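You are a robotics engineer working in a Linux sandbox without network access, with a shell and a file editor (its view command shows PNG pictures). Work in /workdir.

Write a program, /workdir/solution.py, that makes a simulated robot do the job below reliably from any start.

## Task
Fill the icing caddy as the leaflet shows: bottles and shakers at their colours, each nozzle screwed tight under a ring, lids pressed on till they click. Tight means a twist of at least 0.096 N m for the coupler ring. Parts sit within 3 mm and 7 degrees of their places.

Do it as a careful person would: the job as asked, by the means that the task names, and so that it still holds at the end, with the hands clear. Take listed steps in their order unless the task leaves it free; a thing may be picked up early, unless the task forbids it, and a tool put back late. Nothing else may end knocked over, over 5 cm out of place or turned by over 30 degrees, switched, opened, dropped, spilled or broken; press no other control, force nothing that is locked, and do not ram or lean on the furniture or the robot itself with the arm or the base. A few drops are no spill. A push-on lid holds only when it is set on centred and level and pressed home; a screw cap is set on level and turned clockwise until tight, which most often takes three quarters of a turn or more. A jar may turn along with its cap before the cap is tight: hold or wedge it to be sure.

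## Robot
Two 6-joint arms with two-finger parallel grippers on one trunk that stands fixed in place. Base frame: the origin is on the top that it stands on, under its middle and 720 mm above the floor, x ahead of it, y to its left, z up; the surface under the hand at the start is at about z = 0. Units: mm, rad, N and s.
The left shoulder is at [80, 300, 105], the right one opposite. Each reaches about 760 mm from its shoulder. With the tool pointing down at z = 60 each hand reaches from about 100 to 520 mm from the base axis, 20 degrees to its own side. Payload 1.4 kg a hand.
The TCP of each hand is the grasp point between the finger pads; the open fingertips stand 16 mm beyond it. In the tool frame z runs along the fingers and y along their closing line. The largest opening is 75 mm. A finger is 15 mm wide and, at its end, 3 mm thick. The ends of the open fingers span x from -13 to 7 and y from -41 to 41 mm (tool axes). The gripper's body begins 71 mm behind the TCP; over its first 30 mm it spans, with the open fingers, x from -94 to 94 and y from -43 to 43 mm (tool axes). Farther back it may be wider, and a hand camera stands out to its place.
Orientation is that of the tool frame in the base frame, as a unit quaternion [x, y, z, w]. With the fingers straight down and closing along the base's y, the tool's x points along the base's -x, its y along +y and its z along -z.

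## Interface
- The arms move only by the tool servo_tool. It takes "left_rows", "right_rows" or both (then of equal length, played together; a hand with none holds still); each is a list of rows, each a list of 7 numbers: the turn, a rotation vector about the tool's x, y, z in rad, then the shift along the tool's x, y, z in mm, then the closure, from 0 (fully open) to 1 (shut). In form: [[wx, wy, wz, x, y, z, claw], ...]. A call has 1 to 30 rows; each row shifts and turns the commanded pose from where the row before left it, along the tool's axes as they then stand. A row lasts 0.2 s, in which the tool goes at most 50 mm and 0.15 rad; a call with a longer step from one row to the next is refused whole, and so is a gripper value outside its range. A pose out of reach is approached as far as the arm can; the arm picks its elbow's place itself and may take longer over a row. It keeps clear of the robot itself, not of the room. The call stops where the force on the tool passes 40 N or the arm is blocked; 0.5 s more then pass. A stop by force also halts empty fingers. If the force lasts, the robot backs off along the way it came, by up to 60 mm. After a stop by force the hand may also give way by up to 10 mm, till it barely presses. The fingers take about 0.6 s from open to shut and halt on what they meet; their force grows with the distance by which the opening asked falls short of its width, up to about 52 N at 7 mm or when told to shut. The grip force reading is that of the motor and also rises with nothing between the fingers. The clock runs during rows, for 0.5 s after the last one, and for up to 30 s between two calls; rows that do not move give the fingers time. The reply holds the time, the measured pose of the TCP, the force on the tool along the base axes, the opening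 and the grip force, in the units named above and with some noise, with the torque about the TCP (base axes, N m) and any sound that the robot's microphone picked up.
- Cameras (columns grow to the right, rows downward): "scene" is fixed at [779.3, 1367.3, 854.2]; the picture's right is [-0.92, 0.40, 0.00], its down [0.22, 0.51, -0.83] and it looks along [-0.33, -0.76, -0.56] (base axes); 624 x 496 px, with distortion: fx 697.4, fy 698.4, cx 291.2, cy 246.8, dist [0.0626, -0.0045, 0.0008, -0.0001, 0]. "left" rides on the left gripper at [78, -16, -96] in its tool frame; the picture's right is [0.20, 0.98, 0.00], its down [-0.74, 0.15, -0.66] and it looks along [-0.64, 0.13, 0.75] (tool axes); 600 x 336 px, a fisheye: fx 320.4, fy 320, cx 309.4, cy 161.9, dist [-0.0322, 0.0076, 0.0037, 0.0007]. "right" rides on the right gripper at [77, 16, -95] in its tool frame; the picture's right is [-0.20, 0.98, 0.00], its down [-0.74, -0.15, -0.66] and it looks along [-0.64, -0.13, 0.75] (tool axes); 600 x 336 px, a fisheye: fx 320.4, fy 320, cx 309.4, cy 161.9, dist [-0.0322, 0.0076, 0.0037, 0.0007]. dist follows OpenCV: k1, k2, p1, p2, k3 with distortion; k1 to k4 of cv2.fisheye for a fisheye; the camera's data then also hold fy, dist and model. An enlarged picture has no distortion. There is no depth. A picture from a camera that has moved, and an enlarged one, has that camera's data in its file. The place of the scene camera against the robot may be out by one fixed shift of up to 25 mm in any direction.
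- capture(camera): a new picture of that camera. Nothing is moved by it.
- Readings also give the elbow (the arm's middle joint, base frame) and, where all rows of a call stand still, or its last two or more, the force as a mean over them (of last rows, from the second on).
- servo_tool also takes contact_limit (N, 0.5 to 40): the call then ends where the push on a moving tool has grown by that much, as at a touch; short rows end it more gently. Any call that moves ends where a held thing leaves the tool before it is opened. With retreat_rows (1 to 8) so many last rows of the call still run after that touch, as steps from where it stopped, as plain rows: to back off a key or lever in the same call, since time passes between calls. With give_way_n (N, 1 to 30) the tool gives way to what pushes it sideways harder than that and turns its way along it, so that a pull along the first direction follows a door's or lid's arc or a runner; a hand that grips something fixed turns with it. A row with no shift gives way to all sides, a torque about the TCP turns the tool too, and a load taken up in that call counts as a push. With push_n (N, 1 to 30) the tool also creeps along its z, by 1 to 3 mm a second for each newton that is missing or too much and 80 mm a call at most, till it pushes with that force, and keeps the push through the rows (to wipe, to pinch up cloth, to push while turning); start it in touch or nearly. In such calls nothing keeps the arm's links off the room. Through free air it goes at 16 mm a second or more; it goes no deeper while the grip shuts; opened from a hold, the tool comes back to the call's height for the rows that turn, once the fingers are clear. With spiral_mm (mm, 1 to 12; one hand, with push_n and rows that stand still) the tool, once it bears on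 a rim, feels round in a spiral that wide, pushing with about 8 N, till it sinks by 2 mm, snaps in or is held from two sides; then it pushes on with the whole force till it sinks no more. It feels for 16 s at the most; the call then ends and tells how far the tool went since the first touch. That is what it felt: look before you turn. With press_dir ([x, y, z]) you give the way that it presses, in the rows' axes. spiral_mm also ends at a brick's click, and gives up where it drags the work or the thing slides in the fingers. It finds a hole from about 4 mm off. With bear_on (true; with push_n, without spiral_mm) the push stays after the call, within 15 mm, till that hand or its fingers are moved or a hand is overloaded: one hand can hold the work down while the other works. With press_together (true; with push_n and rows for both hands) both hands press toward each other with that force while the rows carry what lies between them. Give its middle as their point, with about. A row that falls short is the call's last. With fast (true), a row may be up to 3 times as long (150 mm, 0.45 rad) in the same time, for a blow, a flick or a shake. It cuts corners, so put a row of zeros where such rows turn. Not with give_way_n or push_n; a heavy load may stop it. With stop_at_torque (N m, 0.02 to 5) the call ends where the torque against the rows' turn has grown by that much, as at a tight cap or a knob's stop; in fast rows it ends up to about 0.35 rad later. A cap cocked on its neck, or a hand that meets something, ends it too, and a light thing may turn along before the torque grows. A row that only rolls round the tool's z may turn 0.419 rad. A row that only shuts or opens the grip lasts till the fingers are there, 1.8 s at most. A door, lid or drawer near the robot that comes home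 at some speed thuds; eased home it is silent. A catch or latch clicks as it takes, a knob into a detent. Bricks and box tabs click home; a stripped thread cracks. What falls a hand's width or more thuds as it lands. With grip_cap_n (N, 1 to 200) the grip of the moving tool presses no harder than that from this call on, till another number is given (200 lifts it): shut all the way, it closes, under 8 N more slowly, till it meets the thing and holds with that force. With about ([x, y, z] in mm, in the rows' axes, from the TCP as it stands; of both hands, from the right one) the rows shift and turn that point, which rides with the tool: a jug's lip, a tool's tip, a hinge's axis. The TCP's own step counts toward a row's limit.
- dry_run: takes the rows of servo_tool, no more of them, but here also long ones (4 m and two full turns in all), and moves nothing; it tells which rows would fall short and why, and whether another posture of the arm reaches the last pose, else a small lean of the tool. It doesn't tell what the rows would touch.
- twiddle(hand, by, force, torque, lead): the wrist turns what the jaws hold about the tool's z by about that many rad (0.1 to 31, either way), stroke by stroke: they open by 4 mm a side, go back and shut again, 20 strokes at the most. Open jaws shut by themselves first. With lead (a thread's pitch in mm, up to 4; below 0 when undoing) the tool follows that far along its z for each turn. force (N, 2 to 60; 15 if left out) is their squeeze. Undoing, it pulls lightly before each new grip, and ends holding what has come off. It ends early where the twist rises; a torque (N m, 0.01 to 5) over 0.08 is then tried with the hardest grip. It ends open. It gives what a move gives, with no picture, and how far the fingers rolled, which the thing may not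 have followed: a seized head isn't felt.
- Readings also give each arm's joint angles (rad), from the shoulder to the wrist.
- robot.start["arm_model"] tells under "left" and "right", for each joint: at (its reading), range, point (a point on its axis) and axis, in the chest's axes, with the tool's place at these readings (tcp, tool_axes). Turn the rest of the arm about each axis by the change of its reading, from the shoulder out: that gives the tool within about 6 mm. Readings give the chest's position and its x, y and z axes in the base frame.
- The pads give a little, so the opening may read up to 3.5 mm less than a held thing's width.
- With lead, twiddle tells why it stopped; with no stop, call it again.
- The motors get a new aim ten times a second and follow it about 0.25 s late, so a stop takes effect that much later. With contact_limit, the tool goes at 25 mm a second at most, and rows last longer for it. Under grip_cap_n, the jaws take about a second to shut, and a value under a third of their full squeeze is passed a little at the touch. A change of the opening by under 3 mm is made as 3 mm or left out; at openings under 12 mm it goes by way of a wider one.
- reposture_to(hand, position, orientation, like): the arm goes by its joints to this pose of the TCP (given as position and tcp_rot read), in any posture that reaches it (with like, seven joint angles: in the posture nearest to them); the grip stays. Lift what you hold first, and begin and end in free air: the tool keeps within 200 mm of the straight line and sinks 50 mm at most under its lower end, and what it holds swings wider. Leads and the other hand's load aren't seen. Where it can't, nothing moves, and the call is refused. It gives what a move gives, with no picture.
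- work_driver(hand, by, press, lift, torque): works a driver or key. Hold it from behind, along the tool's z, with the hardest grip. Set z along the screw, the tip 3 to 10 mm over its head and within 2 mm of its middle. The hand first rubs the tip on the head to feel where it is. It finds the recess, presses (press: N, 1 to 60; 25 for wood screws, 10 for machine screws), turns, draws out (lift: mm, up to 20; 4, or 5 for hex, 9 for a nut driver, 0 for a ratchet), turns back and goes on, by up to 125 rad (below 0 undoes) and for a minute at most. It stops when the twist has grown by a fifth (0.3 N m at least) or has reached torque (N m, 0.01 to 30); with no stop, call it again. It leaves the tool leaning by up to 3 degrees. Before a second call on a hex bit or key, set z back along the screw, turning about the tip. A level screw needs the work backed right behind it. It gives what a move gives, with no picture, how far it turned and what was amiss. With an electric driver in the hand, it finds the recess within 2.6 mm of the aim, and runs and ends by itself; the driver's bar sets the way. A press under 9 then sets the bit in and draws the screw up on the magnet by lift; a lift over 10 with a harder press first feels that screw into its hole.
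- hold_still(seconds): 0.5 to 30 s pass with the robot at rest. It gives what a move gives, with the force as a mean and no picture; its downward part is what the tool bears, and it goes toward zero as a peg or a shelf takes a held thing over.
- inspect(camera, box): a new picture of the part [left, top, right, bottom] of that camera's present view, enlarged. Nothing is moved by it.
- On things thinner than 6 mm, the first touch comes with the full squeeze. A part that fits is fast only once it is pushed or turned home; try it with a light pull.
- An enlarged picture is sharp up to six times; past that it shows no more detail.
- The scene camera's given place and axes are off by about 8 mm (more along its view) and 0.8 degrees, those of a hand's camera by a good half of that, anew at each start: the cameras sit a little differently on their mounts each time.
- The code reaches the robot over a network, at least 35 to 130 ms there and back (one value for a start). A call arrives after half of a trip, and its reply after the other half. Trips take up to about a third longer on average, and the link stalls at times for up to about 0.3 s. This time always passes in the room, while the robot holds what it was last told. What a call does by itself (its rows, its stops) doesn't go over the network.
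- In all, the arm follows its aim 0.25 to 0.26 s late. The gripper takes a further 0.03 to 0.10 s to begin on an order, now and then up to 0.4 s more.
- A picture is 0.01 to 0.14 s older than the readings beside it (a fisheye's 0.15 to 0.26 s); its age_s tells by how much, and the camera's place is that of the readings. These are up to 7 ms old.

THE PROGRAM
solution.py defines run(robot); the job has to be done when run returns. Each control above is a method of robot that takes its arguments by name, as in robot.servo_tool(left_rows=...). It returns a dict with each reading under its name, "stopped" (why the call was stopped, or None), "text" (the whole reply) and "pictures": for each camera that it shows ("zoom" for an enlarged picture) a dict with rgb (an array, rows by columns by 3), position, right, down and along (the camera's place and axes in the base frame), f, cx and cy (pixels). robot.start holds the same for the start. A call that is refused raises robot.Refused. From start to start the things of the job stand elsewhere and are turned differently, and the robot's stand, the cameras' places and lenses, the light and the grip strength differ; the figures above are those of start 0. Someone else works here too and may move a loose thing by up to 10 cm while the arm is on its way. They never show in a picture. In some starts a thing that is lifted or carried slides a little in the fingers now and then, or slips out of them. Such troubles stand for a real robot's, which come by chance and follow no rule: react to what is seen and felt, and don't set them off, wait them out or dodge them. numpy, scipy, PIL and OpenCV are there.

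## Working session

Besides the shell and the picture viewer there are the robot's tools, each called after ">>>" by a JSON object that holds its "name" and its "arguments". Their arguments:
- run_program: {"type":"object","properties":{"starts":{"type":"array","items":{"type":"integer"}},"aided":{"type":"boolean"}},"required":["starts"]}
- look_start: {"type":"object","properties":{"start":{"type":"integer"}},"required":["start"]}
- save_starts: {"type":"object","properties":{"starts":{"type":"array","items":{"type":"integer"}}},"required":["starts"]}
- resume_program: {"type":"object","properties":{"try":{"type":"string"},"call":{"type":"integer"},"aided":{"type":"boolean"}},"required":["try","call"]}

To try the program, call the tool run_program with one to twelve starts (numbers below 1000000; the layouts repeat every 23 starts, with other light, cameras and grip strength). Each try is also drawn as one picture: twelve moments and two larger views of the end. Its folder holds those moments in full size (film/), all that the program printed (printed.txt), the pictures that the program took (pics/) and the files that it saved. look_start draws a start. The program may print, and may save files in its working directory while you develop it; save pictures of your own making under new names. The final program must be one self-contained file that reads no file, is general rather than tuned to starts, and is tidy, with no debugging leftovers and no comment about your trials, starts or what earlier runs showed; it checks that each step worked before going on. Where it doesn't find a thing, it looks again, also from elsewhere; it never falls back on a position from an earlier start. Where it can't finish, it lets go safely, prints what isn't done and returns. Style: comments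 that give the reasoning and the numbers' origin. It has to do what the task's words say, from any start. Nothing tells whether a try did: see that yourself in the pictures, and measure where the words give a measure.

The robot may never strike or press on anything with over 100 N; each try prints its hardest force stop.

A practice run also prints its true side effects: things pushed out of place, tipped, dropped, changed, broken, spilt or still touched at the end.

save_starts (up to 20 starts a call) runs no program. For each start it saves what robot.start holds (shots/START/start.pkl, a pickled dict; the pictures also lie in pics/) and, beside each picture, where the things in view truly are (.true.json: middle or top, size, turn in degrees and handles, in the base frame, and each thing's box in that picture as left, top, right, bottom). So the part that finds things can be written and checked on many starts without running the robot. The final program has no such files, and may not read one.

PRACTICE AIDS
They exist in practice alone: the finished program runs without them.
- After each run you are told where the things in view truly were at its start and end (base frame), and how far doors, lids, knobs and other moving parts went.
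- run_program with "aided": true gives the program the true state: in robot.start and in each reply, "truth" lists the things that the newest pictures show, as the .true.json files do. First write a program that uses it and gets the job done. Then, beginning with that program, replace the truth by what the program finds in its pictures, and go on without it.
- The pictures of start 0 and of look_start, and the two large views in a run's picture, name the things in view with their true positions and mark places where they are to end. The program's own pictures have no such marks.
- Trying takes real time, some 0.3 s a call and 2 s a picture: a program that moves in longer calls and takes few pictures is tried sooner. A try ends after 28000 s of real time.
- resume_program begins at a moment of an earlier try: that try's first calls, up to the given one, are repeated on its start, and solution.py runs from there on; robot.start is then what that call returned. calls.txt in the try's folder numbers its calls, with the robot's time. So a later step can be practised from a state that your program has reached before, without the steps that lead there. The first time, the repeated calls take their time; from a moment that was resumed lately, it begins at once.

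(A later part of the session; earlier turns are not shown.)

```bash
cd /workdir && cat src/c_vision.py src/d_arm.py
```

```text
# ---------------------------------------------------------------------------------------------
# Pictures, and the fit of a shape's edges to a picture
# ---------------------------------------------------------------------------------------------
def camera_pose(picture):
    """The pose that a picture's data give; the axes are rounded there, so they are squared up."""
    U, _, Vt = np.linalg.svd(np.c_[picture["right"], picture["down"], picture["along"]])
    return pose(U @ Vt, picture["position"])


def disc(radius):
    return cv2.getStructuringElement(cv2.MORPH_ELLIPSE, (2 * radius + 1,) * 2)


def all_round(support, ways):
    """The mean of an outline's support, which is low unless its edges show in every direction.
    So a long straight edge, which suits one side of any shape, earns little."""
    groups = np.equal.outer(ways // 2, range(4)).astype(np.float32)
    counts = groups.sum(0)
    means = support @ groups / np.maximum(counts, 1)
    return np.exp(np.log(means + 0.05) @ np.sqrt(counts) / np.sqrt(counts).sum()) - 0.05


class View:
    """A picture with its lens. Points are in the camera's frame."""

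    def __init__(self, picture, scale=1.0):
        self.given = camera_pose(picture)
        self.model, self.dist = picture.get("model"), picture.get("dist")
        self.rgb = picture["rgb"].astype(np.float32)
        self.f = np.array([picture["f"], picture.get("fy", picture["f"])], float)
        self.centre = np.array([picture["cx"], picture["cy"]], float)
        self.size = np.array(self.rgb.shape[1::-1])
        if scale < 0.95:
            size = np.round(self.size * scale).astype(int)
            self.rgb = cv2.resize(self.rgb, tuple(size), interpolation=cv2.INTER_AREA)
            self.f = self.f * size / self.size
            self.centre = (self.centre + 0.5) * size / self.size - 0.5
            self.size = size
        # Logarithmic brightness makes an edge in the shade count like one in the light.
        self.image = cv2.GaussianBlur(100 * np.log(self.rgb + 40), (0, 0), 0.8)
        self.maps = {}

    def pixel(self, points):
        x, y, z = np.moveaxis(points, -1, 0)
        k = self.dist
        if self.model == "fisheye":
            r = np.maximum(np.hypot(x, y), 1e-9)
            angle = np.arctan2(r, z)
            a = np.minimum(angle, 1.3) ** 2
            gain = angle / r * (1 + a * (k[0] + a * (k[1] + a * (k[2] + a * k[3]))))
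        else:
            gain = 1 / np.maximum(z, 1e-3)
            if self.model:  # the tangential terms come to less than half a pixel
                a = np.minimum((x * x + y * y) * gain * gain, 2)
                gain = gain * (1 + a * (k[0] + a * (k[1] + a * k[4])))
        return np.stack([x * gain, y * gain], -1) * self.f + self.centre

    def meets(self, camera, pixel, height):
        """Where the ray through a pixel of an enlarged picture comes down to a height."""
        ray = camera[:3, :3] @ unit(np.r_[(pixel - self.centre) / self.f, 1])
        return camera[:3, 3] + ray * (height - camera[2, 3]) / min(ray[2], -0.1)

    def outline(self, shape, T):
        """A shape's outline at the pose T: points, their pixels, and the normals there."""
        points, tangents = shape.outline(inverse(T)[:3, 3])
        points, tangents = apply(T, points), tangents @ T[:3, :3].T
        keep = np.abs((tangents * unit(points)).sum(1)) < 0.93  # not where seen end on
        points, tangents = points[keep], tangents[keep]
        pixels = self.pixel(points)
        return points, pixels, unit(self.pixel(points + 0.05 * tangents) - pixels)[:, ::-1] * [-1, 1]

    def holds(self, pixels, border=3):
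        return ((pixels > border) & (pixels < self.size - 1 - border)).all(-1)

    def sample(self, layer, pixels):
        grid = pixels.astype(np.float32).reshape(-1, pixels.shape[-2], 2)
        values = cv2.remap(layer, grid, None, cv2.INTER_LINEAR, borderMode=cv2.BORDER_REPLICATE)
        return values.reshape(pixels.shape[:-1] + layer.shape[2:])

    def edge_maps(self, slack):
        """For 8 directions, how surely (0 to 1) such an edge lies within slack pixels."""
        if not self.maps:
            gx, gy = cv2.Sobel(self.image, -1, 1, 0) / 8, cv2.Sobel(self.image, -1, 0, 1) / 8
            xx, xy, yy = (cv2.transform(a, np.ones((1, 3))) for a in (gx * gx, gx * gy, gy * gy))
            power = xx + yy + 1e-6
            # Shadows and highlights have wide slopes; only a narrow crest of slope is an edge.
            crest = cv2.morphologyEx(np.sqrt(power), cv2.MORPH_TOPHAT, disc(2))
            # Most of a picture is plain, so a low quantile of the slope measures the grain.
            self.faint = max(0.8, 2.2 * np.sqrt(np.quantile(power[::3, ::3], 0.35)))
            self.sure = crest ** 2 / (crest ** 2 + np.float32(self.faint) ** 2)
            twice_cos, twice_sin = (xx - yy) / power, 2 * xy / power
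            along = [np.maximum(twice_cos * c + twice_sin * s, 0)
                     for c, s, _ in np.float32([heading(k * np.pi / 4) for k in range(8)])]
            self.maps[0] = np.stack([a * a * a * self.sure for a in along])
        if slack not in self.maps:
            self.maps[slack] = np.stack([
                cv2.blur(cv2.dilate(m, disc(slack - 1)), (2 * slack + 1,) * 2) if slack > 1 else
                cv2.GaussianBlur(m, (3, 3), 0) for m in self.maps[0]])
        return self.maps[slack]

    @staticmethod
    def way(normals):
        return np.round(np.arctan2(normals[:, 1], normals[:, 0]) * 8 / np.pi).astype(int) % 8

    def support(self, pixels, normals, slack):
        """The edge maps' values at pixels, each for the direction of its normal."""
        way = self.way(normals)
        at = np.clip(np.round(pixels).astype(int), 0, self.size - 1)
        return self.edge_maps(slack).take((way * self.size[1] + at[..., 1]) * self.size[0] + at[..., 0])

    def seek(self, pixels, normals, reach):
        """Offset along each normal of the likeliest edge within reach, and its weight."""
        self.edge_maps(0)
        offsets = np.arange(-reach - 1, reach + 1.01, 0.5)
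        line = pixels[:, None] + offsets[:, None] * normals[:, None]
        along = (normals[:, ::-1] * [1, -1])[:, None]
        profile = sum(self.sample(self.image, line + d * along) for d in (-2, 0, 2)) / 3
        slope, offsets = norm(profile[:, 2:] - profile[:, :-2]), offsets[1:-1]
        before, here, after = slope[:, :-2], slope[:, 1:-1], slope[:, 2:]
        sure = self.sample(self.sure, line[:, 2:-2])
        merit = ((here >= before) & (here > after)) * sure * here ** 0.25 \
            * np.exp(-0.5 * (offsets[1:-1] / reach) ** 2)
        best = np.arange(len(pixels)), merit.argmax(1)
        a, b, c = before[best], here[best], after[best]
        offset = offsets[1:-1][best[1]] + 0.25 * (a - c) / np.minimum(a - 2 * b + c, -1e-6)
        found = merit[best] > 0
        return offset * found, found * sure[best]


class Fit:
    """Fits a shape's pose in a camera's frame, given a guess and that guess's covariance.

    hidden(points) tells which points other things cover. Afterwards: pose, score (0 to 1, the
    share of the outline in view that lies on edges), shown (the share that is in view), and the
    measurement in information form (information, pull) about the guess.
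    """

    GRID = 3000  # the most poses that the coarse search tries

    def __init__(self, view, shape, guess, covariance, hidden=None, tries=4):
        self.view, self.shape, self.guess, self.hidden = view, shape, guess, hidden
        values, vectors = np.linalg.eigh(covariance)
        self.root = vectors * np.sqrt(np.maximum(values, 1e-14))
        self.pose, self.score, self.shown, self.merit = guess, 0.0, 0.0, -1.0
        for start in self.search(tries):
            self.refine(start)

    def outline(self, T):
        points, pixels, normals = self.view.outline(self.shape, T)
        keep = self.view.holds(pixels)
        if self.hidden and keep.any():
            keep[keep] = ~self.hidden(points[keep])
        return points[keep], normals[keep], keep.sum() / max(len(keep), 1)

    def flow(self, T, points):
        """The points' pixels, and how these move with a step of the pose."""
        pixels = self.view.pixel(points)
        shift = np.stack([self.view.pixel(points + 0.01 * e) - pixels for e in np.eye(3)], -1) * 100
        return pixels, np.concatenate([np.cross((points - T[:3, 3])[:, None], shift), shift], -1)

    def search(self, tries):
        """The best distinct poses within three standard deviations, from coarse to fine."""
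        points, normals, _ = self.outline(self.guess)
        if len(points) < 12:
            return []
        points, normals = (a[::1 + len(points) // 110] for a in (points, normals))
        pixels, flow = self.flow(self.guess, points)
        across = np.einsum("ni,nij->nj", normals, flow @ self.root) / np.sqrt(len(points))
        _, sigmas, ways = np.linalg.svd(across, full_matrices=False)  # pixels per deviation
        flow = (flow @ self.root @ ways.T).reshape(-1, 6).T
        sigmas = np.maximum(sigmas, 1e-6)
        for slack in (1, 2, 3, 5, 8, 12, 18, 27):
            counts = np.floor(3 * sigmas / (1.3 * slack) + 0.3)
            if np.prod(2 * counts + 1) < 2 * self.GRID:
                break
        z = np.array(list(itertools.product(*(np.arange(-n, n + 1) for n in counts))))
        z = z * 1.3 * slack / sigmas
        z = z[norm(z) < 3.6]
        scatter = np.random.default_rng(0).normal(size=(40, 6)) * np.arange(40).clip(0, 1)[:, None]
        for slack in [s for s in (27, 18, 12, 8, 5, 3, 2, 1) if s <= slack]:
            moved = pixels + (z @ flow).reshape(len(z), -1, 2)
            merit = self.view.support(moved, normals, slack).mean(1) * (1 - 0.008 * norm(z) ** 2)
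            best = []
            while len(best) < (tries if slack == 1 else 30) and merit.max() > 0:
                best.append(z[merit.argmax()])
                merit[norm((z - best[-1]) * sigmas) < max(slack, 2)] = 0
            if not best:
                return []
            z = (np.array(best)[:, None] + scatter * np.minimum(0.4 * slack / sigmas, 0.6))
            z = z.reshape(-1, 6)
        return [b @ ways for b in best]

    def refine(self, z):
        """Pull the outline onto the nearest edges, with a reach that shrinks to two pixels."""
        T = stepped(self.guess, self.root @ z)
        for reach in (5, 3, 2, 2):
            if reach > 2:
                points, normals, shown = self.outline(T)
                if len(points) < 12:
                    return
                on_body = apply(inverse(T), points)
            pixels, flow = self.flow(T, apply(T, on_body))
            offset, sure = self.view.seek(pixels, normals, reach)
            J = np.einsum("ni,nij->nj", normals, flow)
            change = np.zeros(6)
            for _ in range(3):
                miss = offset - J @ self.root @ change
                # Neighbouring points err alike: all count as at most 60 points good to a pixel.
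                weight = sure / (1 + (3 * miss / reach) ** 2) * min(1, 60 / len(points))
                H, g = J.T @ (J * weight[:, None]), J.T @ (weight * offset)
                change = np.linalg.solve(self.root.T @ H @ self.root + np.eye(6),
                                         self.root.T @ g - z)
            before, z = self.root @ z, z + change
            T = stepped(self.guess, self.root @ z)
        on_edge = self.view.support(pixels + offset[:, None] * normals, normals, 0)
        score = all_round(on_edge * np.exp(-0.5 * miss ** 2), self.view.way(normals))
        merit = score * shown ** 0.25 * (1 - 0.006 * z @ z)
        if merit > self.merit:
            self.pose, self.score, self.shown, self.merit = T, score, shown, merit
            self.information, self.pull = H, g + H @ before
# ---------------------------------------------------------------------------------------------
# The arm: its links, and moves that allow for the friction of its joints
# ---------------------------------------------------------------------------------------------
def tool_pose(reply, side):
    return pose(Rotation.from_quat(reply[side + "_tcp_rot"]).as_matrix(), reply[side + "_position"])


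class Chain:
    """An arm's links, as robot.start["arm_model"] gives them. Joints: swing, shoulder, elbow,
    wrist pitch, wrist yaw and roll, counted alike on both arms. Arrays of poses are taken too."""

    SHOULDER, UPPER, FORE, WRIST = 20.0, 264.03, 252.22, 74.02
    CROOK = 0.24  # the forearm's line lies off the elbow's zero by this angle
    TCP = np.array([44.0, 0.0, 166.28])  # from the wrist's centre, so off the roll axis
    LOW = np.array([-2.5, -1.535, CROOK + 0.2, -1.535, -1.535, -2.059])
    HIGH = np.array([2.5, 2.059, 3.054, 1.535, 1.535, 2.059])

    def __init__(self, side):
        self.base = np.array([60.0, 300.0 if side == "left" else -300.0, 105.0])
        self.tilt = np.eye(3)  # of the whole arm

    def links(self, q):
        """The shoulder, the elbow, the wrist's two joints, and the tool's pose."""
        q = np.moveaxis(q, -1, 0)
        swing, pitch = self.tilt @ about(2, q[0]), q[1] + q[2] + q[3]
        points = [self.base + self.SHOULDER * swing[..., 0]]
        for length, angle in ((self.UPPER, q[1]), (self.FORE, q[1] + q[2] - self.CROOK),
                              (self.WRIST, pitch)):
            points.append(points[-1] + length * (swing @ about(1, angle))[..., 2])
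        R = swing @ about(1, pitch) @ about(0, q[4]) @ about(2, q[5])
        return *points, pose(R, points[-1] + R @ self.TCP)

    def tool(self, q):
        return self.links(q)[-1]

    def joints(self, T):
        """The joint angles of a tool pose; not a number where it lies too far off."""
        wrist = (T[..., :3, 3] - T[..., :3, :3] @ self.TCP - self.base) @ self.tilt
        swing = np.arctan2(wrist[..., 1], wrist[..., 0])
        M = about(2, -swing) @ self.tilt.T @ T[..., :3, :3]
        pitch = np.arctan2(M[..., 0, 2], M[..., 2, 2]) % (2 * np.pi)
        out = norm(wrist[..., :2]) - self.SHOULDER - self.WRIST * np.sin(pitch)
        shoulder, elbow = self.fold(out, wrist[..., 2] - self.WRIST * np.cos(pitch))
        return np.stack([swing, shoulder, elbow, pitch - shoulder - elbow,
                         -np.arcsin(np.clip(M[..., 1, 2], -1, 1)),
                         np.arctan2(M[..., 1, 0], M[..., 1, 1])], -1)

    def fold(self, out, up):
        """The shoulder's and elbow's angles that bring the forearm's end so far from the shoulder."""
        cosine = (out ** 2 + up ** 2 - self.UPPER ** 2 - self.FORE ** 2) / (2 * self.UPPER * self.FORE)
        bend = np.arccos(np.where(np.abs(cosine) < 1, cosine, np.nan))
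        offset = np.arctan2(self.FORE * np.sin(bend), self.UPPER + self.FORE * np.cos(bend))
        return np.arctan2(out, up) - offset, bend + self.CROOK

    def raised(self, q, lift, outward):
        """Postures with the wrist moved up and outward. The hand keeps its pitch while it can."""
        swing, shoulder, elbow, pitch, yaw, roll = np.moveaxis(q, -1, 0)
        fore, pitch = shoulder + elbow - self.CROOK, shoulder + elbow + pitch
        up = self.UPPER * np.cos(shoulder) + self.FORE * np.cos(fore) + lift
        out = self.UPPER * np.sin(shoulder) + self.FORE * np.sin(fore) + outward
        farthest = np.sqrt(np.maximum((self.UPPER + self.FORE - 0.5) ** 2 - up ** 2, 0))
        shoulder, elbow = self.fold(np.minimum(out, farthest), up)
        pitch = np.minimum(pitch - shoulder - elbow, np.maximum(q[..., 3], self.HIGH[3] - 0.04))
        return np.stack(np.broadcast_arrays(swing, shoulder, elbow, pitch, yaw, roll), -1)

    def leeway(self, q):
        """The least angle from a joint to its stop; negative where there is no such posture."""
        return np.nan_to_num(np.minimum(q - self.LOW, self.HIGH - q).min(-1), nan=-1.0)

    def axes(self, q):
        """Each joint's axis, and a point on it."""
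        shoulder, elbow, pitch, yaw, T = self.links(q)
        across = self.tilt @ heading(q[0] + np.pi / 2)
        axes = [self.tilt @ UP, across, across, across, np.cross(across, unit(yaw - pitch)), T[:3, 2]]
        return np.array(axes), np.array([self.base, shoulder, elbow, pitch, yaw, yaw])

    def motion(self, q):
        """The tool's step for a turn of each joint, as columns."""
        axes, points = self.axes(q)
        return np.r_[axes.T, np.cross(axes, self.tool(q)[:3, 3] - points).T]

    def load(self, q):
        """Gravity's torque (N m) on each joint, from a rough guess at the links' masses."""
        axes, points = self.axes(q)
        masses = ((1, 1.5, points[1:3].mean(0)), (2, 1.0, points[2:4].mean(0)), (3, 0.9, points[4]),
                  (5, 0.5, apply(self.tool(q), [-40, 0, -95])))
        return sum((np.arange(6) <= last) * (np.cross(at - points, -9.81e-3 * kg * UP) * axes).sum(1)
                   for last, kg, at in masses)


class Arm:
    """Moves an arm so that its readings come to the joint angles asked.

    Friction holds a joint until the command leads it by a lag of 10 to 20 mrad, which is 4 to
    8 mm at the tool. So the command is led by that lag, the way that the joint is to move. The
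    lag, and an offset that is alike both ways, are learnt from where each move ends.
    """

    OPEN = 75.0
    STRIDE, TURN = 48.0, 0.145  # just under the most that a row may shift and turn
    BACKLASH = np.array([0.3, 0.3, 0.3, 0.5, 0.5, 1.2]) * DEG  # travel that takes up the play
    STIFFNESS = np.array([80, 80, 80, 10, 10, 10])  # N m per rad, from the force readings

    def __init__(self, robot, side):
        self.robot, self.side, self.chain = robot, side, Chain(side)
        self.closure, self.play, self.on_move = 0.0, np.zeros(6), None
        self.lag, self.offset = np.array([7, 14, 17, 19, 15, 15]) * 1e-3, np.zeros(6)
        self.q = None
        self.read(robot.start)
        self.command, self.adrift = self.tool, False

    def read(self, reply, passed=()):
        """Take in a reply; passed holds joint angles that the arm went through on its way."""
        self.reply = reply
        self.opening = reply[self.side + "_opening"]
        self.tool = tool_pose(reply, self.side)
        q, play = self.chain.joints(self.tool), self.play
        steps = np.diff([q if self.q is None else self.q, *passed, q], axis=0)
        for step in steps:
            self.play = np.clip(self.play + 2 * step / self.BACKLASH, -1, 1)
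        self.q = q
        if self.on_move:
            self.on_move(np.abs(steps).sum(), np.abs(self.play - play))

    def send(self, commands, passed=(), **options):
        """Command these joint angles row by row. False if the robot stopped short."""
        rows = []
        if self.adrift:
            self.take_over()
        for T in self.chain.tool(np.clip(commands, self.chain.LOW + 0.004, self.chain.HIGH - 0.004)):
            step = step_between(self.command, T)
            count = int(max(norm(step[3:]) / self.STRIDE, norm(step[:3]) / self.TURN)) + 1
            for _ in range(count):
                back = self.command[:3, :3].T / count
                rows.append([*(back @ step[:3]), *(back @ step[3:]), self.closure])
                self.command = stepped(self.command, step / count)
        for i in range(0, len(rows), 30):
            part = {self.side + "_rows": np.array(rows[i:i + 30]).tolist()}
            reply = self.robot.servo_tool(**part, **options)
            if reply["stopped"]:
                break
        self.read(reply, () if reply["stopped"] else passed)
        self.adrift |= bool(reply["stopped"])
        return not reply["stopped"]

    def take_over(self):
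        """Rows count from the robot's last command. Once the robot has moved by itself that is
        not known, so it is set anew, to where the tool stands."""
        self.command = self.tool
        with contextlib.suppress(self.robot.Refused):
            self.read(self.robot.reposture_to(
                hand=self.side, position=self.tool[:3, 3].tolist(),
                orientation=Rotation.from_matrix(self.tool[:3, :3]).as_quat().tolist(),
                like=self.reply[self.side + "_joint angles"]))
            self.adrift = False

    def timed(self, path, pace):
        """Joint angles a row apart along a path, easing in and out; pace is a share of full speed."""
        path = np.concatenate([np.linspace(a, b, 6, endpoint=False) for a, b in zip(path, path[1:])]
                              + [path[-1:]])
        T = self.chain.tool(path)
        turns = Rotation.from_matrix(T[1:, :3, :3] @ T[:-1, :3, :3].transpose(0, 2, 1)).magnitude()
        rows = np.maximum(norm(np.diff(T[:, :3, 3], axis=0)) / self.STRIDE, turns / self.TURN)
        rows = np.r_[0, np.cumsum(rows + 1e-9)] / (0.92 * pace)
        k = np.arange(int(rows[-1]) + 3)
        speed = np.minimum(np.minimum((k + 1) / 2, (k[::-1] + 0.5) / 3), 1)
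        at = np.cumsum(speed) / speed.sum() * rows[-1]
        return np.stack([np.interp(at, rows, joint) for joint in path.T], 1)

    def follow(self, *legs, learn=True, **options):
        """Go along legs, each a path of joint angles and a pace, with a halt after each."""
        here, rows = self.q, []
        for path, pace in legs:
            rows.append(self.timed(np.vstack([here, path]), pace))
            here = rows[-1][-1]
        ways = []
        for start, leg in zip([self.q] + [leg[-1] for leg in rows], rows):
            # A joint that has next to no way to go is left in the middle of its friction.
            ways.append(np.sign(np.diff(np.vstack([start, leg]), axis=0))
                        * (np.ptp(np.vstack([start, leg]), axis=0) > 1e-3))
        rows, ways = np.vstack(rows), np.vstack(ways)
        arrived = self.send(rows + self.offset + self.lag * ways, rows[:-1], **options)
        if arrived and learn:
            self.adrift |= np.abs(here - self.q).max() > 0.06  # far more than friction explains
            short = np.clip(here - self.q, -0.02, 0.02) * np.abs(ways[-1])
            self.offset += 0.4 * short
            self.lag = np.clip(self.lag + 0.15 * short * ways[-1], 0.002, 0.03)
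        return arrived

    def push(self, force):
        """Command each joint as far past where it stands as it takes to exert this force (N)."""
        turn = self.chain.motion(self.q)[3:].T @ force / 1000 / self.STIFFNESS
        return self.send([self.q + self.offset + turn] * 3)

    def twiddle(self, **options):
        self.read(self.robot.twiddle(hand=self.side, **options))
        self.closure, self.adrift = 1 - min(self.opening / self.OPEN, 1), True
        return self.reply

    def grip(self, closure, **options):
        self.closure = closure
        row = {self.side + "_rows": [[0.0] * 6 + [float(closure)]]}
        self.read(self.robot.servo_tool(**row, **options))
```

```bash
cd /workdir && cat src/e_world.py src/ee_room.py src/ef_pilot.py
```

```text
# ---------------------------------------------------------------------------------------------
# What is where: one Kalman filter for the arm's errors, the camera's mount and all the things
# ---------------------------------------------------------------------------------------------
class Thing:
    """Something with a pose in its parent's frame (the base frame if it has none)."""

    def __init__(self, shape, index):
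        self.shape, self.index = shape, index
        self.parent, self.local = None, np.eye(4)
        self.kind = self.colour = None


class World:
    """The tool truly lies some degrees off its reading. That is put down to the joints: each has
    an offset, bends under its load, has play, and a slack that changes as the arm moves on.
    The first 24 states are these and the next two the whole arm's tilt; then come six for each
    thing, as a step of its pose."""

    # Expected values and spreads in degrees (per N m for the bending), from views of the caddy.
    EXPECTED = np.r_[[0] * 6, [0, 0.05, 0.15, 0.8, 1.5, 0], [0.17, 0.04, 0, 0.24, 0.22, 0.37],
                     [0] * 6, 0, -0.5] * DEG
    SPREADS = np.r_[[0.5, 1.5, 1.5, 2.5, 2.5, 2.5], [0, 0.1, 0.15, 0.6, 0.8, 0],
                    [0.06, 0.05, 0.05, 0.1, 0.1, 0.15], [0.12, 0.14, 0.16, 0.22, 0.2, 0.25], 0.3, 0.9] * DEG

    def __init__(self, arm, start):
        self.arm, self.chain, self.things = arm, Chain(arm.side), []
        self.errors, self.P = self.EXPECTED.copy(), np.diag(self.SPREADS ** 2)
        arm.on_move = self.moved
        self.hand = Thing(Gripper(arm.opening), None)
        model = start["arm_model"][arm.side]
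        U, _, Vt = np.linalg.svd(np.transpose(model["tool_axes"]))
        tool = pose(U @ Vt, model["tcp"] + UP * self.chain.base)
        self.given_mount = inverse(tool) @ camera_pose(start["pictures"][arm.side])
        # The task's figures for how a hand's camera sits on its mount.
        self.camera = self.add(None, self.given_mount, spread(0.35, 0.35, 4.5, 4.5), self.hand)
        self.things.clear()
        self.caddy = self.mat = self.held = None
        self.lost = None  # where a part was last known that has gone missing
        self.correct(np.zeros(len(self.P)))

    def add(self, shape, local, covariance, parent=None):
        taken = [t.index.start for t in self.things]
        start = next(i for i in itertools.count(32 if shape else 26, 6) if i not in taken)
        self.P = np.pad(self.P, (0, max(start + 6 - len(self.P), 0)))
        thing = Thing(shape, slice(start, start + 6))
        self.things.append(thing)
        self.put(thing, local, covariance, parent)
        return thing

    def put(self, thing, local, covariance, parent=None):
        """Forget what was known of a thing's pose, and give it this one."""
        thing.parent, thing.local = parent, local
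        self.P[thing.index] = self.P[:, thing.index] = 0
        self.P[thing.index, thing.index] = covariance

    def lose(self, thing):
        self.lost = self.middle(thing) * [1, 1, 0]
        self.things.remove(thing)
        if thing is self.held:
            self.held = None

    def loosen(self, thing, covariance):
        self.P[thing.index, thing.index] += covariance

    def all(self, kind):
        return [t for t in self.things if t.kind is kind]

    def loose(self, kind=None):
        return [t for t in self.things if t.kind and not t.parent and kind in (None, t.kind)]

    def resting(self, kind, T, across):
        """A pose set down on what lies under it, with its spread. On the mat's edge it may lean."""
        under = apply(inverse(self.mat.local) @ T, kind.shape.skin)
        outside = box_distance(under[:, :2], MAT.half[:2])[under[:, 2] < under[:, 2].min() + 7]
        edge = outside.min() < across and outside.max() > -across
        floor = MAT.height * (0.5 if edge else outside.min() < 0)
        tilt = 9 if edge else 0.3 if lean(T) < 0.7 else 1
        return shifted(T, UP * (floor - under[:, 2].min())), spread(tilt, 10, across, 2 if edge else 0.3)

    def moved(self, travel, play_taken_up):
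        """The slack is a new one after about half a radian of travel, or where play changes sides."""
        keep = np.exp(-travel / 0.5 - 0.1 * play_taken_up)
        self.errors[18:24] *= keep
        self.P[18:24] *= keep[:, None]
        self.P[:, 18:24] *= keep
        self.P[18:24, 18:24] += np.diag((1 - keep ** 2) * self.SPREADS[18:24] ** 2)

    def error_terms(self, q, play):
        return np.hstack([np.eye(6), np.diag(self.chain.load(q)), -np.diag(play), np.eye(6)])

    def true_joints(self, q, play=None):
        return q + self.error_terms(q, self.arm.play if play is None else play) @ self.errors[:24]

    def read_joints(self, true, play=None):
        """The readings at which the joints truly have these angles."""
        return 2 * true - self.true_joints(true, play)

    def usual_error(self):
        """The joints' errors in a usual working posture."""
        q = np.array([0, 0.5, 1.3, 1.3, 0, 0])
        return self.true_joints(q, 0 * q) - q

    def pose(self, thing):
        if thing is self.hand:
            return self.chain.tool(self.true_joints(self.arm.q))
        return self.pose(thing.parent) @ thing.local if thing.parent else thing.local

    def middle(self, thing):
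        return apply(self.pose(thing), UP * thing.shape.height / 2)

    def sensitivity(self, thing):
        """The step of a thing's pose in the base frame for a change of each state."""
        J = np.zeros((6, len(self.P)))
        if thing is self.hand:
            q = self.arm.q
            J[:, :24] = self.chain.motion(self.true_joints(q)) @ self.error_terms(q, self.arm.play)
            axes = np.eye(3)[:2]
            J[:, 24:26] = np.c_[axes, np.cross(axes, self.pose(thing)[:3, 3] - self.chain.base)].T
            return J
        R = np.eye(3)
        if thing.parent:
            R, J = self.pose(thing.parent)[:3, :3], self.sensitivity(thing.parent)
            J[3:] += np.cross(J[:3].T, R @ thing.local[:3, 3]).T
        J[:, thing.index] += np.kron(np.eye(2), R)
        return J

    def relative(self, thing, to):
        """A thing's pose in another's frame, and how it depends on the states."""
        A, B, JA, JB = self.pose(to), self.pose(thing), self.sensitivity(to), self.sensitivity(thing)
        JA[3:] += np.cross(JA[:3].T, B[:3, 3] - A[:3, 3]).T
        return inverse(A) @ B, np.kron(np.eye(2), A[:3, :3].T) @ (JB - JA)

    def correct(self, change):
        self.errors += change[:26]
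        self.chain.tilt = rotation([*self.errors[24:], 0])
        for thing in self.things + [self.camera]:
            thing.local = stepped(thing.local, change[thing.index])

    def update(self, thing, to, guess, information, pull):
        """Take in a measurement of a relative pose, given in information form about a guess."""
        done = np.zeros(len(self.P))
        for _ in range(2):
            T, J = self.relative(thing, to)
            gain = self.P @ J.T @ np.linalg.inv(np.eye(6) + information @ J @ self.P @ J.T)
            change = gain @ (pull - information @ (step_between(guess, T) - J @ done))
            self.correct(change - done)
            done = change
        self.P -= gain @ information @ J @ self.P
        self.P = (self.P + self.P.T) / 2

    def cover(self, but):
        """A test of which points in the camera's frame lie behind things other than these."""
        camera = self.pose(self.camera)
        self.hand.shape.opening = self.arm.opening
        others = [(t.shape, inverse(camera) @ self.pose(t))
                  for t in self.things + [self.hand] if t not in but]

        def hidden(points):
            length, rays, covered = norm(points), unit(points), np.zeros(len(points), bool)
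            for shape, T in others:
                middle, size = apply(T, UP * shape.height / 2), shape.size
                along = rays @ middle
                near = (middle @ middle - along ** 2 < (size + 2) ** 2) & (along - size < length - 2)
                if near.any():
                    end = np.minimum(along + size, length - 2)[near, None]
                    at = end - (end - along[near, None] + size) * np.linspace(0, 1, 26) ** 1.5
                    gap = shape.distance(apply(inverse(T), rays[near, None] * at[..., None]))
                    # A margin for the other's own edge, but none where the two things touch.
                    covered[near] |= (gap < np.minimum(0.2 * (length[near, None] - at) - 0.8, 1.5)).any(1)
            return covered
        return hidden

    def fit(self, view, thing, tries=3):
        guess, J = self.relative(thing, self.camera)
        return Fit(view, thing.shape, guess, J @ self.P @ J.T + self.noise(thing, guess),
                   self.cover([thing]), tries)

    @staticmethod
    def noise(thing, T):
        """What no fit gets below: a shape's size is known to some 0.1 mm, and so its distance."""
        size = thing.shape.radius
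        middle = apply(T, UP * thing.shape.height / 2)
        floor = spread(0.06 + 6 / size, 0.06 + 6 / size, 0.15, norm(middle) * (0.001 + 0.08 / size))
        if thing.shape is MAT:  # its edges are soft, and only a part of them is in any one view
            floor = spread(1, 0.5, 3, 8)
        return in_axes(floor, turn_onto(UP, unit(middle)))

    def accept(self, thing, fit):
        soften = np.linalg.inv(np.eye(6) + fit.information @ self.noise(thing, fit.guess))
        self.update(thing, self.camera, fit.guess, soften @ fit.information, soften @ fit.pull)
# ---------------------------------------------------------------------------------------------
# Keeping clear: distances from the arm to all else, and routes. Joint angles are true ones here.
# ---------------------------------------------------------------------------------------------
class Room:
    LIFTS = np.array([0, 12, 25, 40, 57, 76, 98, 122, 150, 180, 215])
    SIDES = np.array([-120, -90, -60, -30, 0, 30, 60])

    def __init__(self, world, start):
        self.world, self.chain = world, world.chain
        self.unknown = 180.0  # below this height something may stand unseen
        side = "right" if world.arm.side == "left" else "left"
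        idle, base = Chain(side), self.chain.base
        *joints, tool = idle.links(idle.joints(tool_pose(start, side)))
        joints += [tool[:3, 3]]
        # Rods as their ends and radius: the mast with its foot, this arm's column, the idle arm.
        self.rods = [(UP * -40, UP * 25, 47), (UP * 25, UP * 70, 38), (UP * 70, np.array([-165, 0, 600]), 22),
                     (base - UP * 105, base, 36), (base - UP * 10, base, 52)]
        self.rods += [(a, b, 100) for a, b in zip(joints, joints[1:])]

    def free(self, points, but=()):
        """The distance from points to the nearest part or the caddy."""
        world = self.world
        return np.min([t.shape.distance(apply(inverse(world.pose(t)), points)) for t in world.things
                       if t not in but and t is not world.mat], 0)

    def gaps(self, q, balls, but=()):
        """For each posture, the least gap to the table or mat, and to everything else.

        The balls ride with the tool. The farther one is from the TCP, the less sure its place.
        """
        world = self.world
        shoulder, elbow, pitch, yaw, T = self.chain.links(q)
        motor = np.cross(unit(yaw - pitch), about(2, q[:, 0])[..., 1])  # the yaw motor stands out
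        links = [(elbow + pitch) / 2, (elbow + 3 * pitch) / 4, pitch, yaw, yaw + 62 * motor]
        hand = apply(T, balls[:, :3])
        points = np.concatenate([hand, np.stack(links, 1)], 1)
        radii = np.r_[balls[:, 3] + 0.04 * np.maximum(norm(balls[:, :3]) - 40, 0), 40, 40, 55, 45, 42]
        below, beside = points[..., 2] - self.unknown, np.full(points.shape[:2], 200.0)
        if world.mat:
            on_mat = apply(inverse(world.mat.local), points)
            below = np.minimum(below, MAT.distance(on_mat))
            # The leaflet stands from 20 mm behind the mat, 270 high and leaning back by 28 degrees.
            leaflet = (on_mat - [0, MAT.half[1] + 12, 0]) @ [0, -np.cos(25 * DEG), np.sin(25 * DEG)]
            beside = np.maximum(leaflet, on_mat[..., 2] - 290)
        solids = [(t.shape, world.pose(t)) for t in world.things
                  if t not in but and t is not world.mat and t is not world.held]
        for shape, at in solids + [(PLATE, pose(p=self.chain.base * [1, 1, 0]))]:
            near = norm(points - apply(at, UP * shape.height / 2)) < shape.size + radii + 40
            beside[near] = np.minimum(beside[near], shape.distance(apply(inverse(at), points[near])))
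        for a, b, radius in self.rods:
            near = segment_distance(T[:, :3, 3], a, b) < radius + 300
            beside[near] = np.minimum(beside[near], segment_distance(points[near], a, b) - radius)
        own = segment_distance(hand, shoulder[:, None], elbow[:, None]) - 30 - balls[:, 3]
        return (below - radii).min(1), np.minimum((beside - radii).min(1), own.min(1))

    def route(self, start, goal, balls, headroom):
        """A path between two postures and its least gap. It is the straight one, with the wrist
        lifted and moved in or out where that keeps it clear and some headroom over the table."""
        probes = apply(self.chain.tool(np.linspace(start, goal, 9)), [[0, 0, 30], [90, 0, -100]])
        count = int(norm(np.diff(probes, axis=0)).sum(0).max() / 24) + 3
        straight = np.linspace(start, goal, count)[:, None, None]
        grid = self.chain.raised(straight, self.LIFTS[:, None], self.SIDES)
        able = self.chain.leeway(grid) > min(self.chain.leeway(straight).min() - 0.01, 0.02)
        below, beside = np.full((2,) + able.shape, -50.0)
        below[able], beside[able] = self.gaps(grid[able], balls)
        gap = np.minimum(below, beside)
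        cost = (1 + self.LIFTS[:, None] / 100 + np.abs(self.SIDES) / 100
                + np.maximum(headroom - below, 0) / 10 + np.exp(np.minimum(22 - gap, 50) / 3))
        first, last = ((i, 0, list(self.SIDES).index(0)) for i in (0, count - 1))
        total = np.full(cost.shape, np.inf)
        for _ in range(count + 2 * len(self.LIFTS) + len(self.SIDES)):
            total = cost + minimum_filter(total, 3)
            total[last] = 0
        cells = [first]
        while cells[-1] != last:
            corner = np.maximum(np.array(cells[-1]) - 1, 0)
            around = total[tuple(slice(a, b + 2) for a, b in zip(corner, cells[-1]))]
            cells.append(tuple(corner + np.unravel_index(around.argmin(), around.shape)))
        cells = tuple(np.transpose(cells))
        path = gaussian_filter1d(grid[cells], 0.8, axis=0, mode="nearest")
        return np.vstack([path[1:-1], goal]), gap[cells][1:].min()
class Trouble(Exception):
    """A step did not work out; the text tells how."""


class Pilot:
    """Brings the hand to true poses, by clear ways."""

    def __init__(self, world, room):
        self.world, self.room, self.arm, self.chain = world, room, world.arm, world.chain

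    def balls(self, opening, load=None, sparse=1):
        """The hand's balls, and those of a load given as a shape and its pose in the hand."""
        balls = Gripper(opening).balls(self.world.camera.local[:3, 3])
        if load:
            skin = apply(load[1], load[0].skin[::3])
            balls = np.vstack([balls, np.c_[skin, np.zeros(len(skin))]])
        return balls[(balls[:, 3] > 0) | (np.arange(len(balls)) % sparse == 0)]

    def here(self):
        return self.world.true_joints(self.arm.q)

    def reach(self, T):
        """The posture for a tool pose. The wrist cannot bend down far enough when it is high or
        far out; then the tool leans outward about the fingertips, as little as will do."""
        world, tips = self.world, apply(T, UP * Gripper.TIP)
        swing = about(2, bearing(tips - self.chain.base))
        R = swing @ about(1, -np.arange(0, 30, 0.25) * DEG) @ swing.T @ T[:3, :3]
        postures = self.chain.joints(pose(R, tips - R[..., 2] * Gripper.TIP))
        able = self.chain.leeway(postures - world.usual_error()) > 0.025
        if not able.any():
            raise Trouble("a pose is out of reach")
        return postures[able.argmax()]

    def move(self, *legs, **options):
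        """Follow legs as the arm does, and notice if the load has been lost."""
        arrived = self.arm.follow(*legs, **options)
        log("move", self.arm.reply, legs[-1][0][-1])
        held = self.world.held
        if held and self.arm.opening < 10:
            self.world.lose(held)
            raise Trouble(f"a {held.kind.name} slipped out of the fingers")
        return arrived

    def along(self, tools, pace, **options):
        """Take the tool through these poses, allowing for each joint's play where it turns about."""
        play, last, path = self.arm.play, self.here(), []
        for q in map(self.reach, tools):
            play, last = np.clip(play + 2 * (q - last) / Arm.BACKLASH, -1, 1), q
            path.append(self.world.read_joints(q, play))
        return self.move((path, pace), **options)

    def straight(self, goal, pace, **options):
        start = self.world.pose(self.world.hand)
        step = step_between(start, goal)
        shares = np.linspace(0, 1, int(norm(step[3:]) / 12) + 2)[1:]
        return self.along([stepped(start, share * step) for share in shares], pace, **options)

    def rise(self, height, pace=0.3):
        return self.straight(shifted(self.world.pose(self.world.hand), UP * height), pace)

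    def settle(self, goal, rise):
        """Come down on a pose with care. Each joint first draws back by more than its play, so
        that it comes in as it did the last time, and as it will go on."""
        q, above = self.reach(goal), self.reach(shifted(goal, UP * rise))
        way = np.where(np.abs(q - above) > 2e-4 * rise, np.sign(q - above), 1)
        above -= way * np.maximum(Arm.BACKLASH + 0.003 - np.abs(q - above), 0)
        return self.move(([self.world.read_joints(above, way)], 0.3), ([self.world.read_joints(q, way)], 0.1))

    def travel(self, goal, opening=None):
        """Go to a posture. A load is carried low, so that a slip is only a short fall."""
        held = self.world.held
        balls = self.balls(max(self.arm.opening, opening or 0), held and (held.shape, held.local), 3)
        path, gap = self.room.route(self.here(), goal, balls, 20 if held else 110)
        log("route", len(path), gap)
        if gap < -3:
            raise Trouble("there is no clear way")
        if opening is not None:
            self.arm.closure = 1 - opening / Arm.OPEN
        if not self.move(([self.world.read_joints(q) for q in path], 0.6 if held else 0.9)):
            raise Trouble("the arm met something on its way")

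    def lookout(self, point, distance, turn=0.0):
        """Go to where the camera sees a point from about this distance, as steeply as may be,
        in the part of its view that the shut gripper leaves free. With turn, a view along that
        bearing is liked better."""
        world = self.world
        zenith, azimuth, spin, far, aside = (a.ravel() for a in np.meshgrid(
            np.arange(8, 60, 12) * DEG, np.arange(16) * np.pi / 8, np.arange(16) * np.pi / 8,
            distance * np.array([0.55, 0.75, 1, 1.3]), [-0.45, 0, 0.45]))
        R = about(2, azimuth) @ about(1, np.pi - zenith) @ about(2, spin)
        camera = pose(R @ about(1, aside) @ about(0, -0.31), point - R[..., 2] * far[:, None])
        q = self.chain.joints(camera @ inverse(world.camera.local))
        cost = ((zenith / 0.5) ** 2 + 3 * np.abs(np.log(far / distance)) + np.abs(aside)
                + 0.3 * norm(q - self.here()))
        if turn:
            cost -= 2 * np.sin(zenith) * np.cos(azimuth - turn)
        able = self.chain.leeway(q) > 0.07
        q = q[able][np.argsort(cost[able])[:200]]
        clear = np.minimum(*self.room.gaps(q, self.balls(0, sparse=3))) > 25
        if clear.any():
            self.travel(q[clear.argmax()], 0)
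        return clear.any()
```

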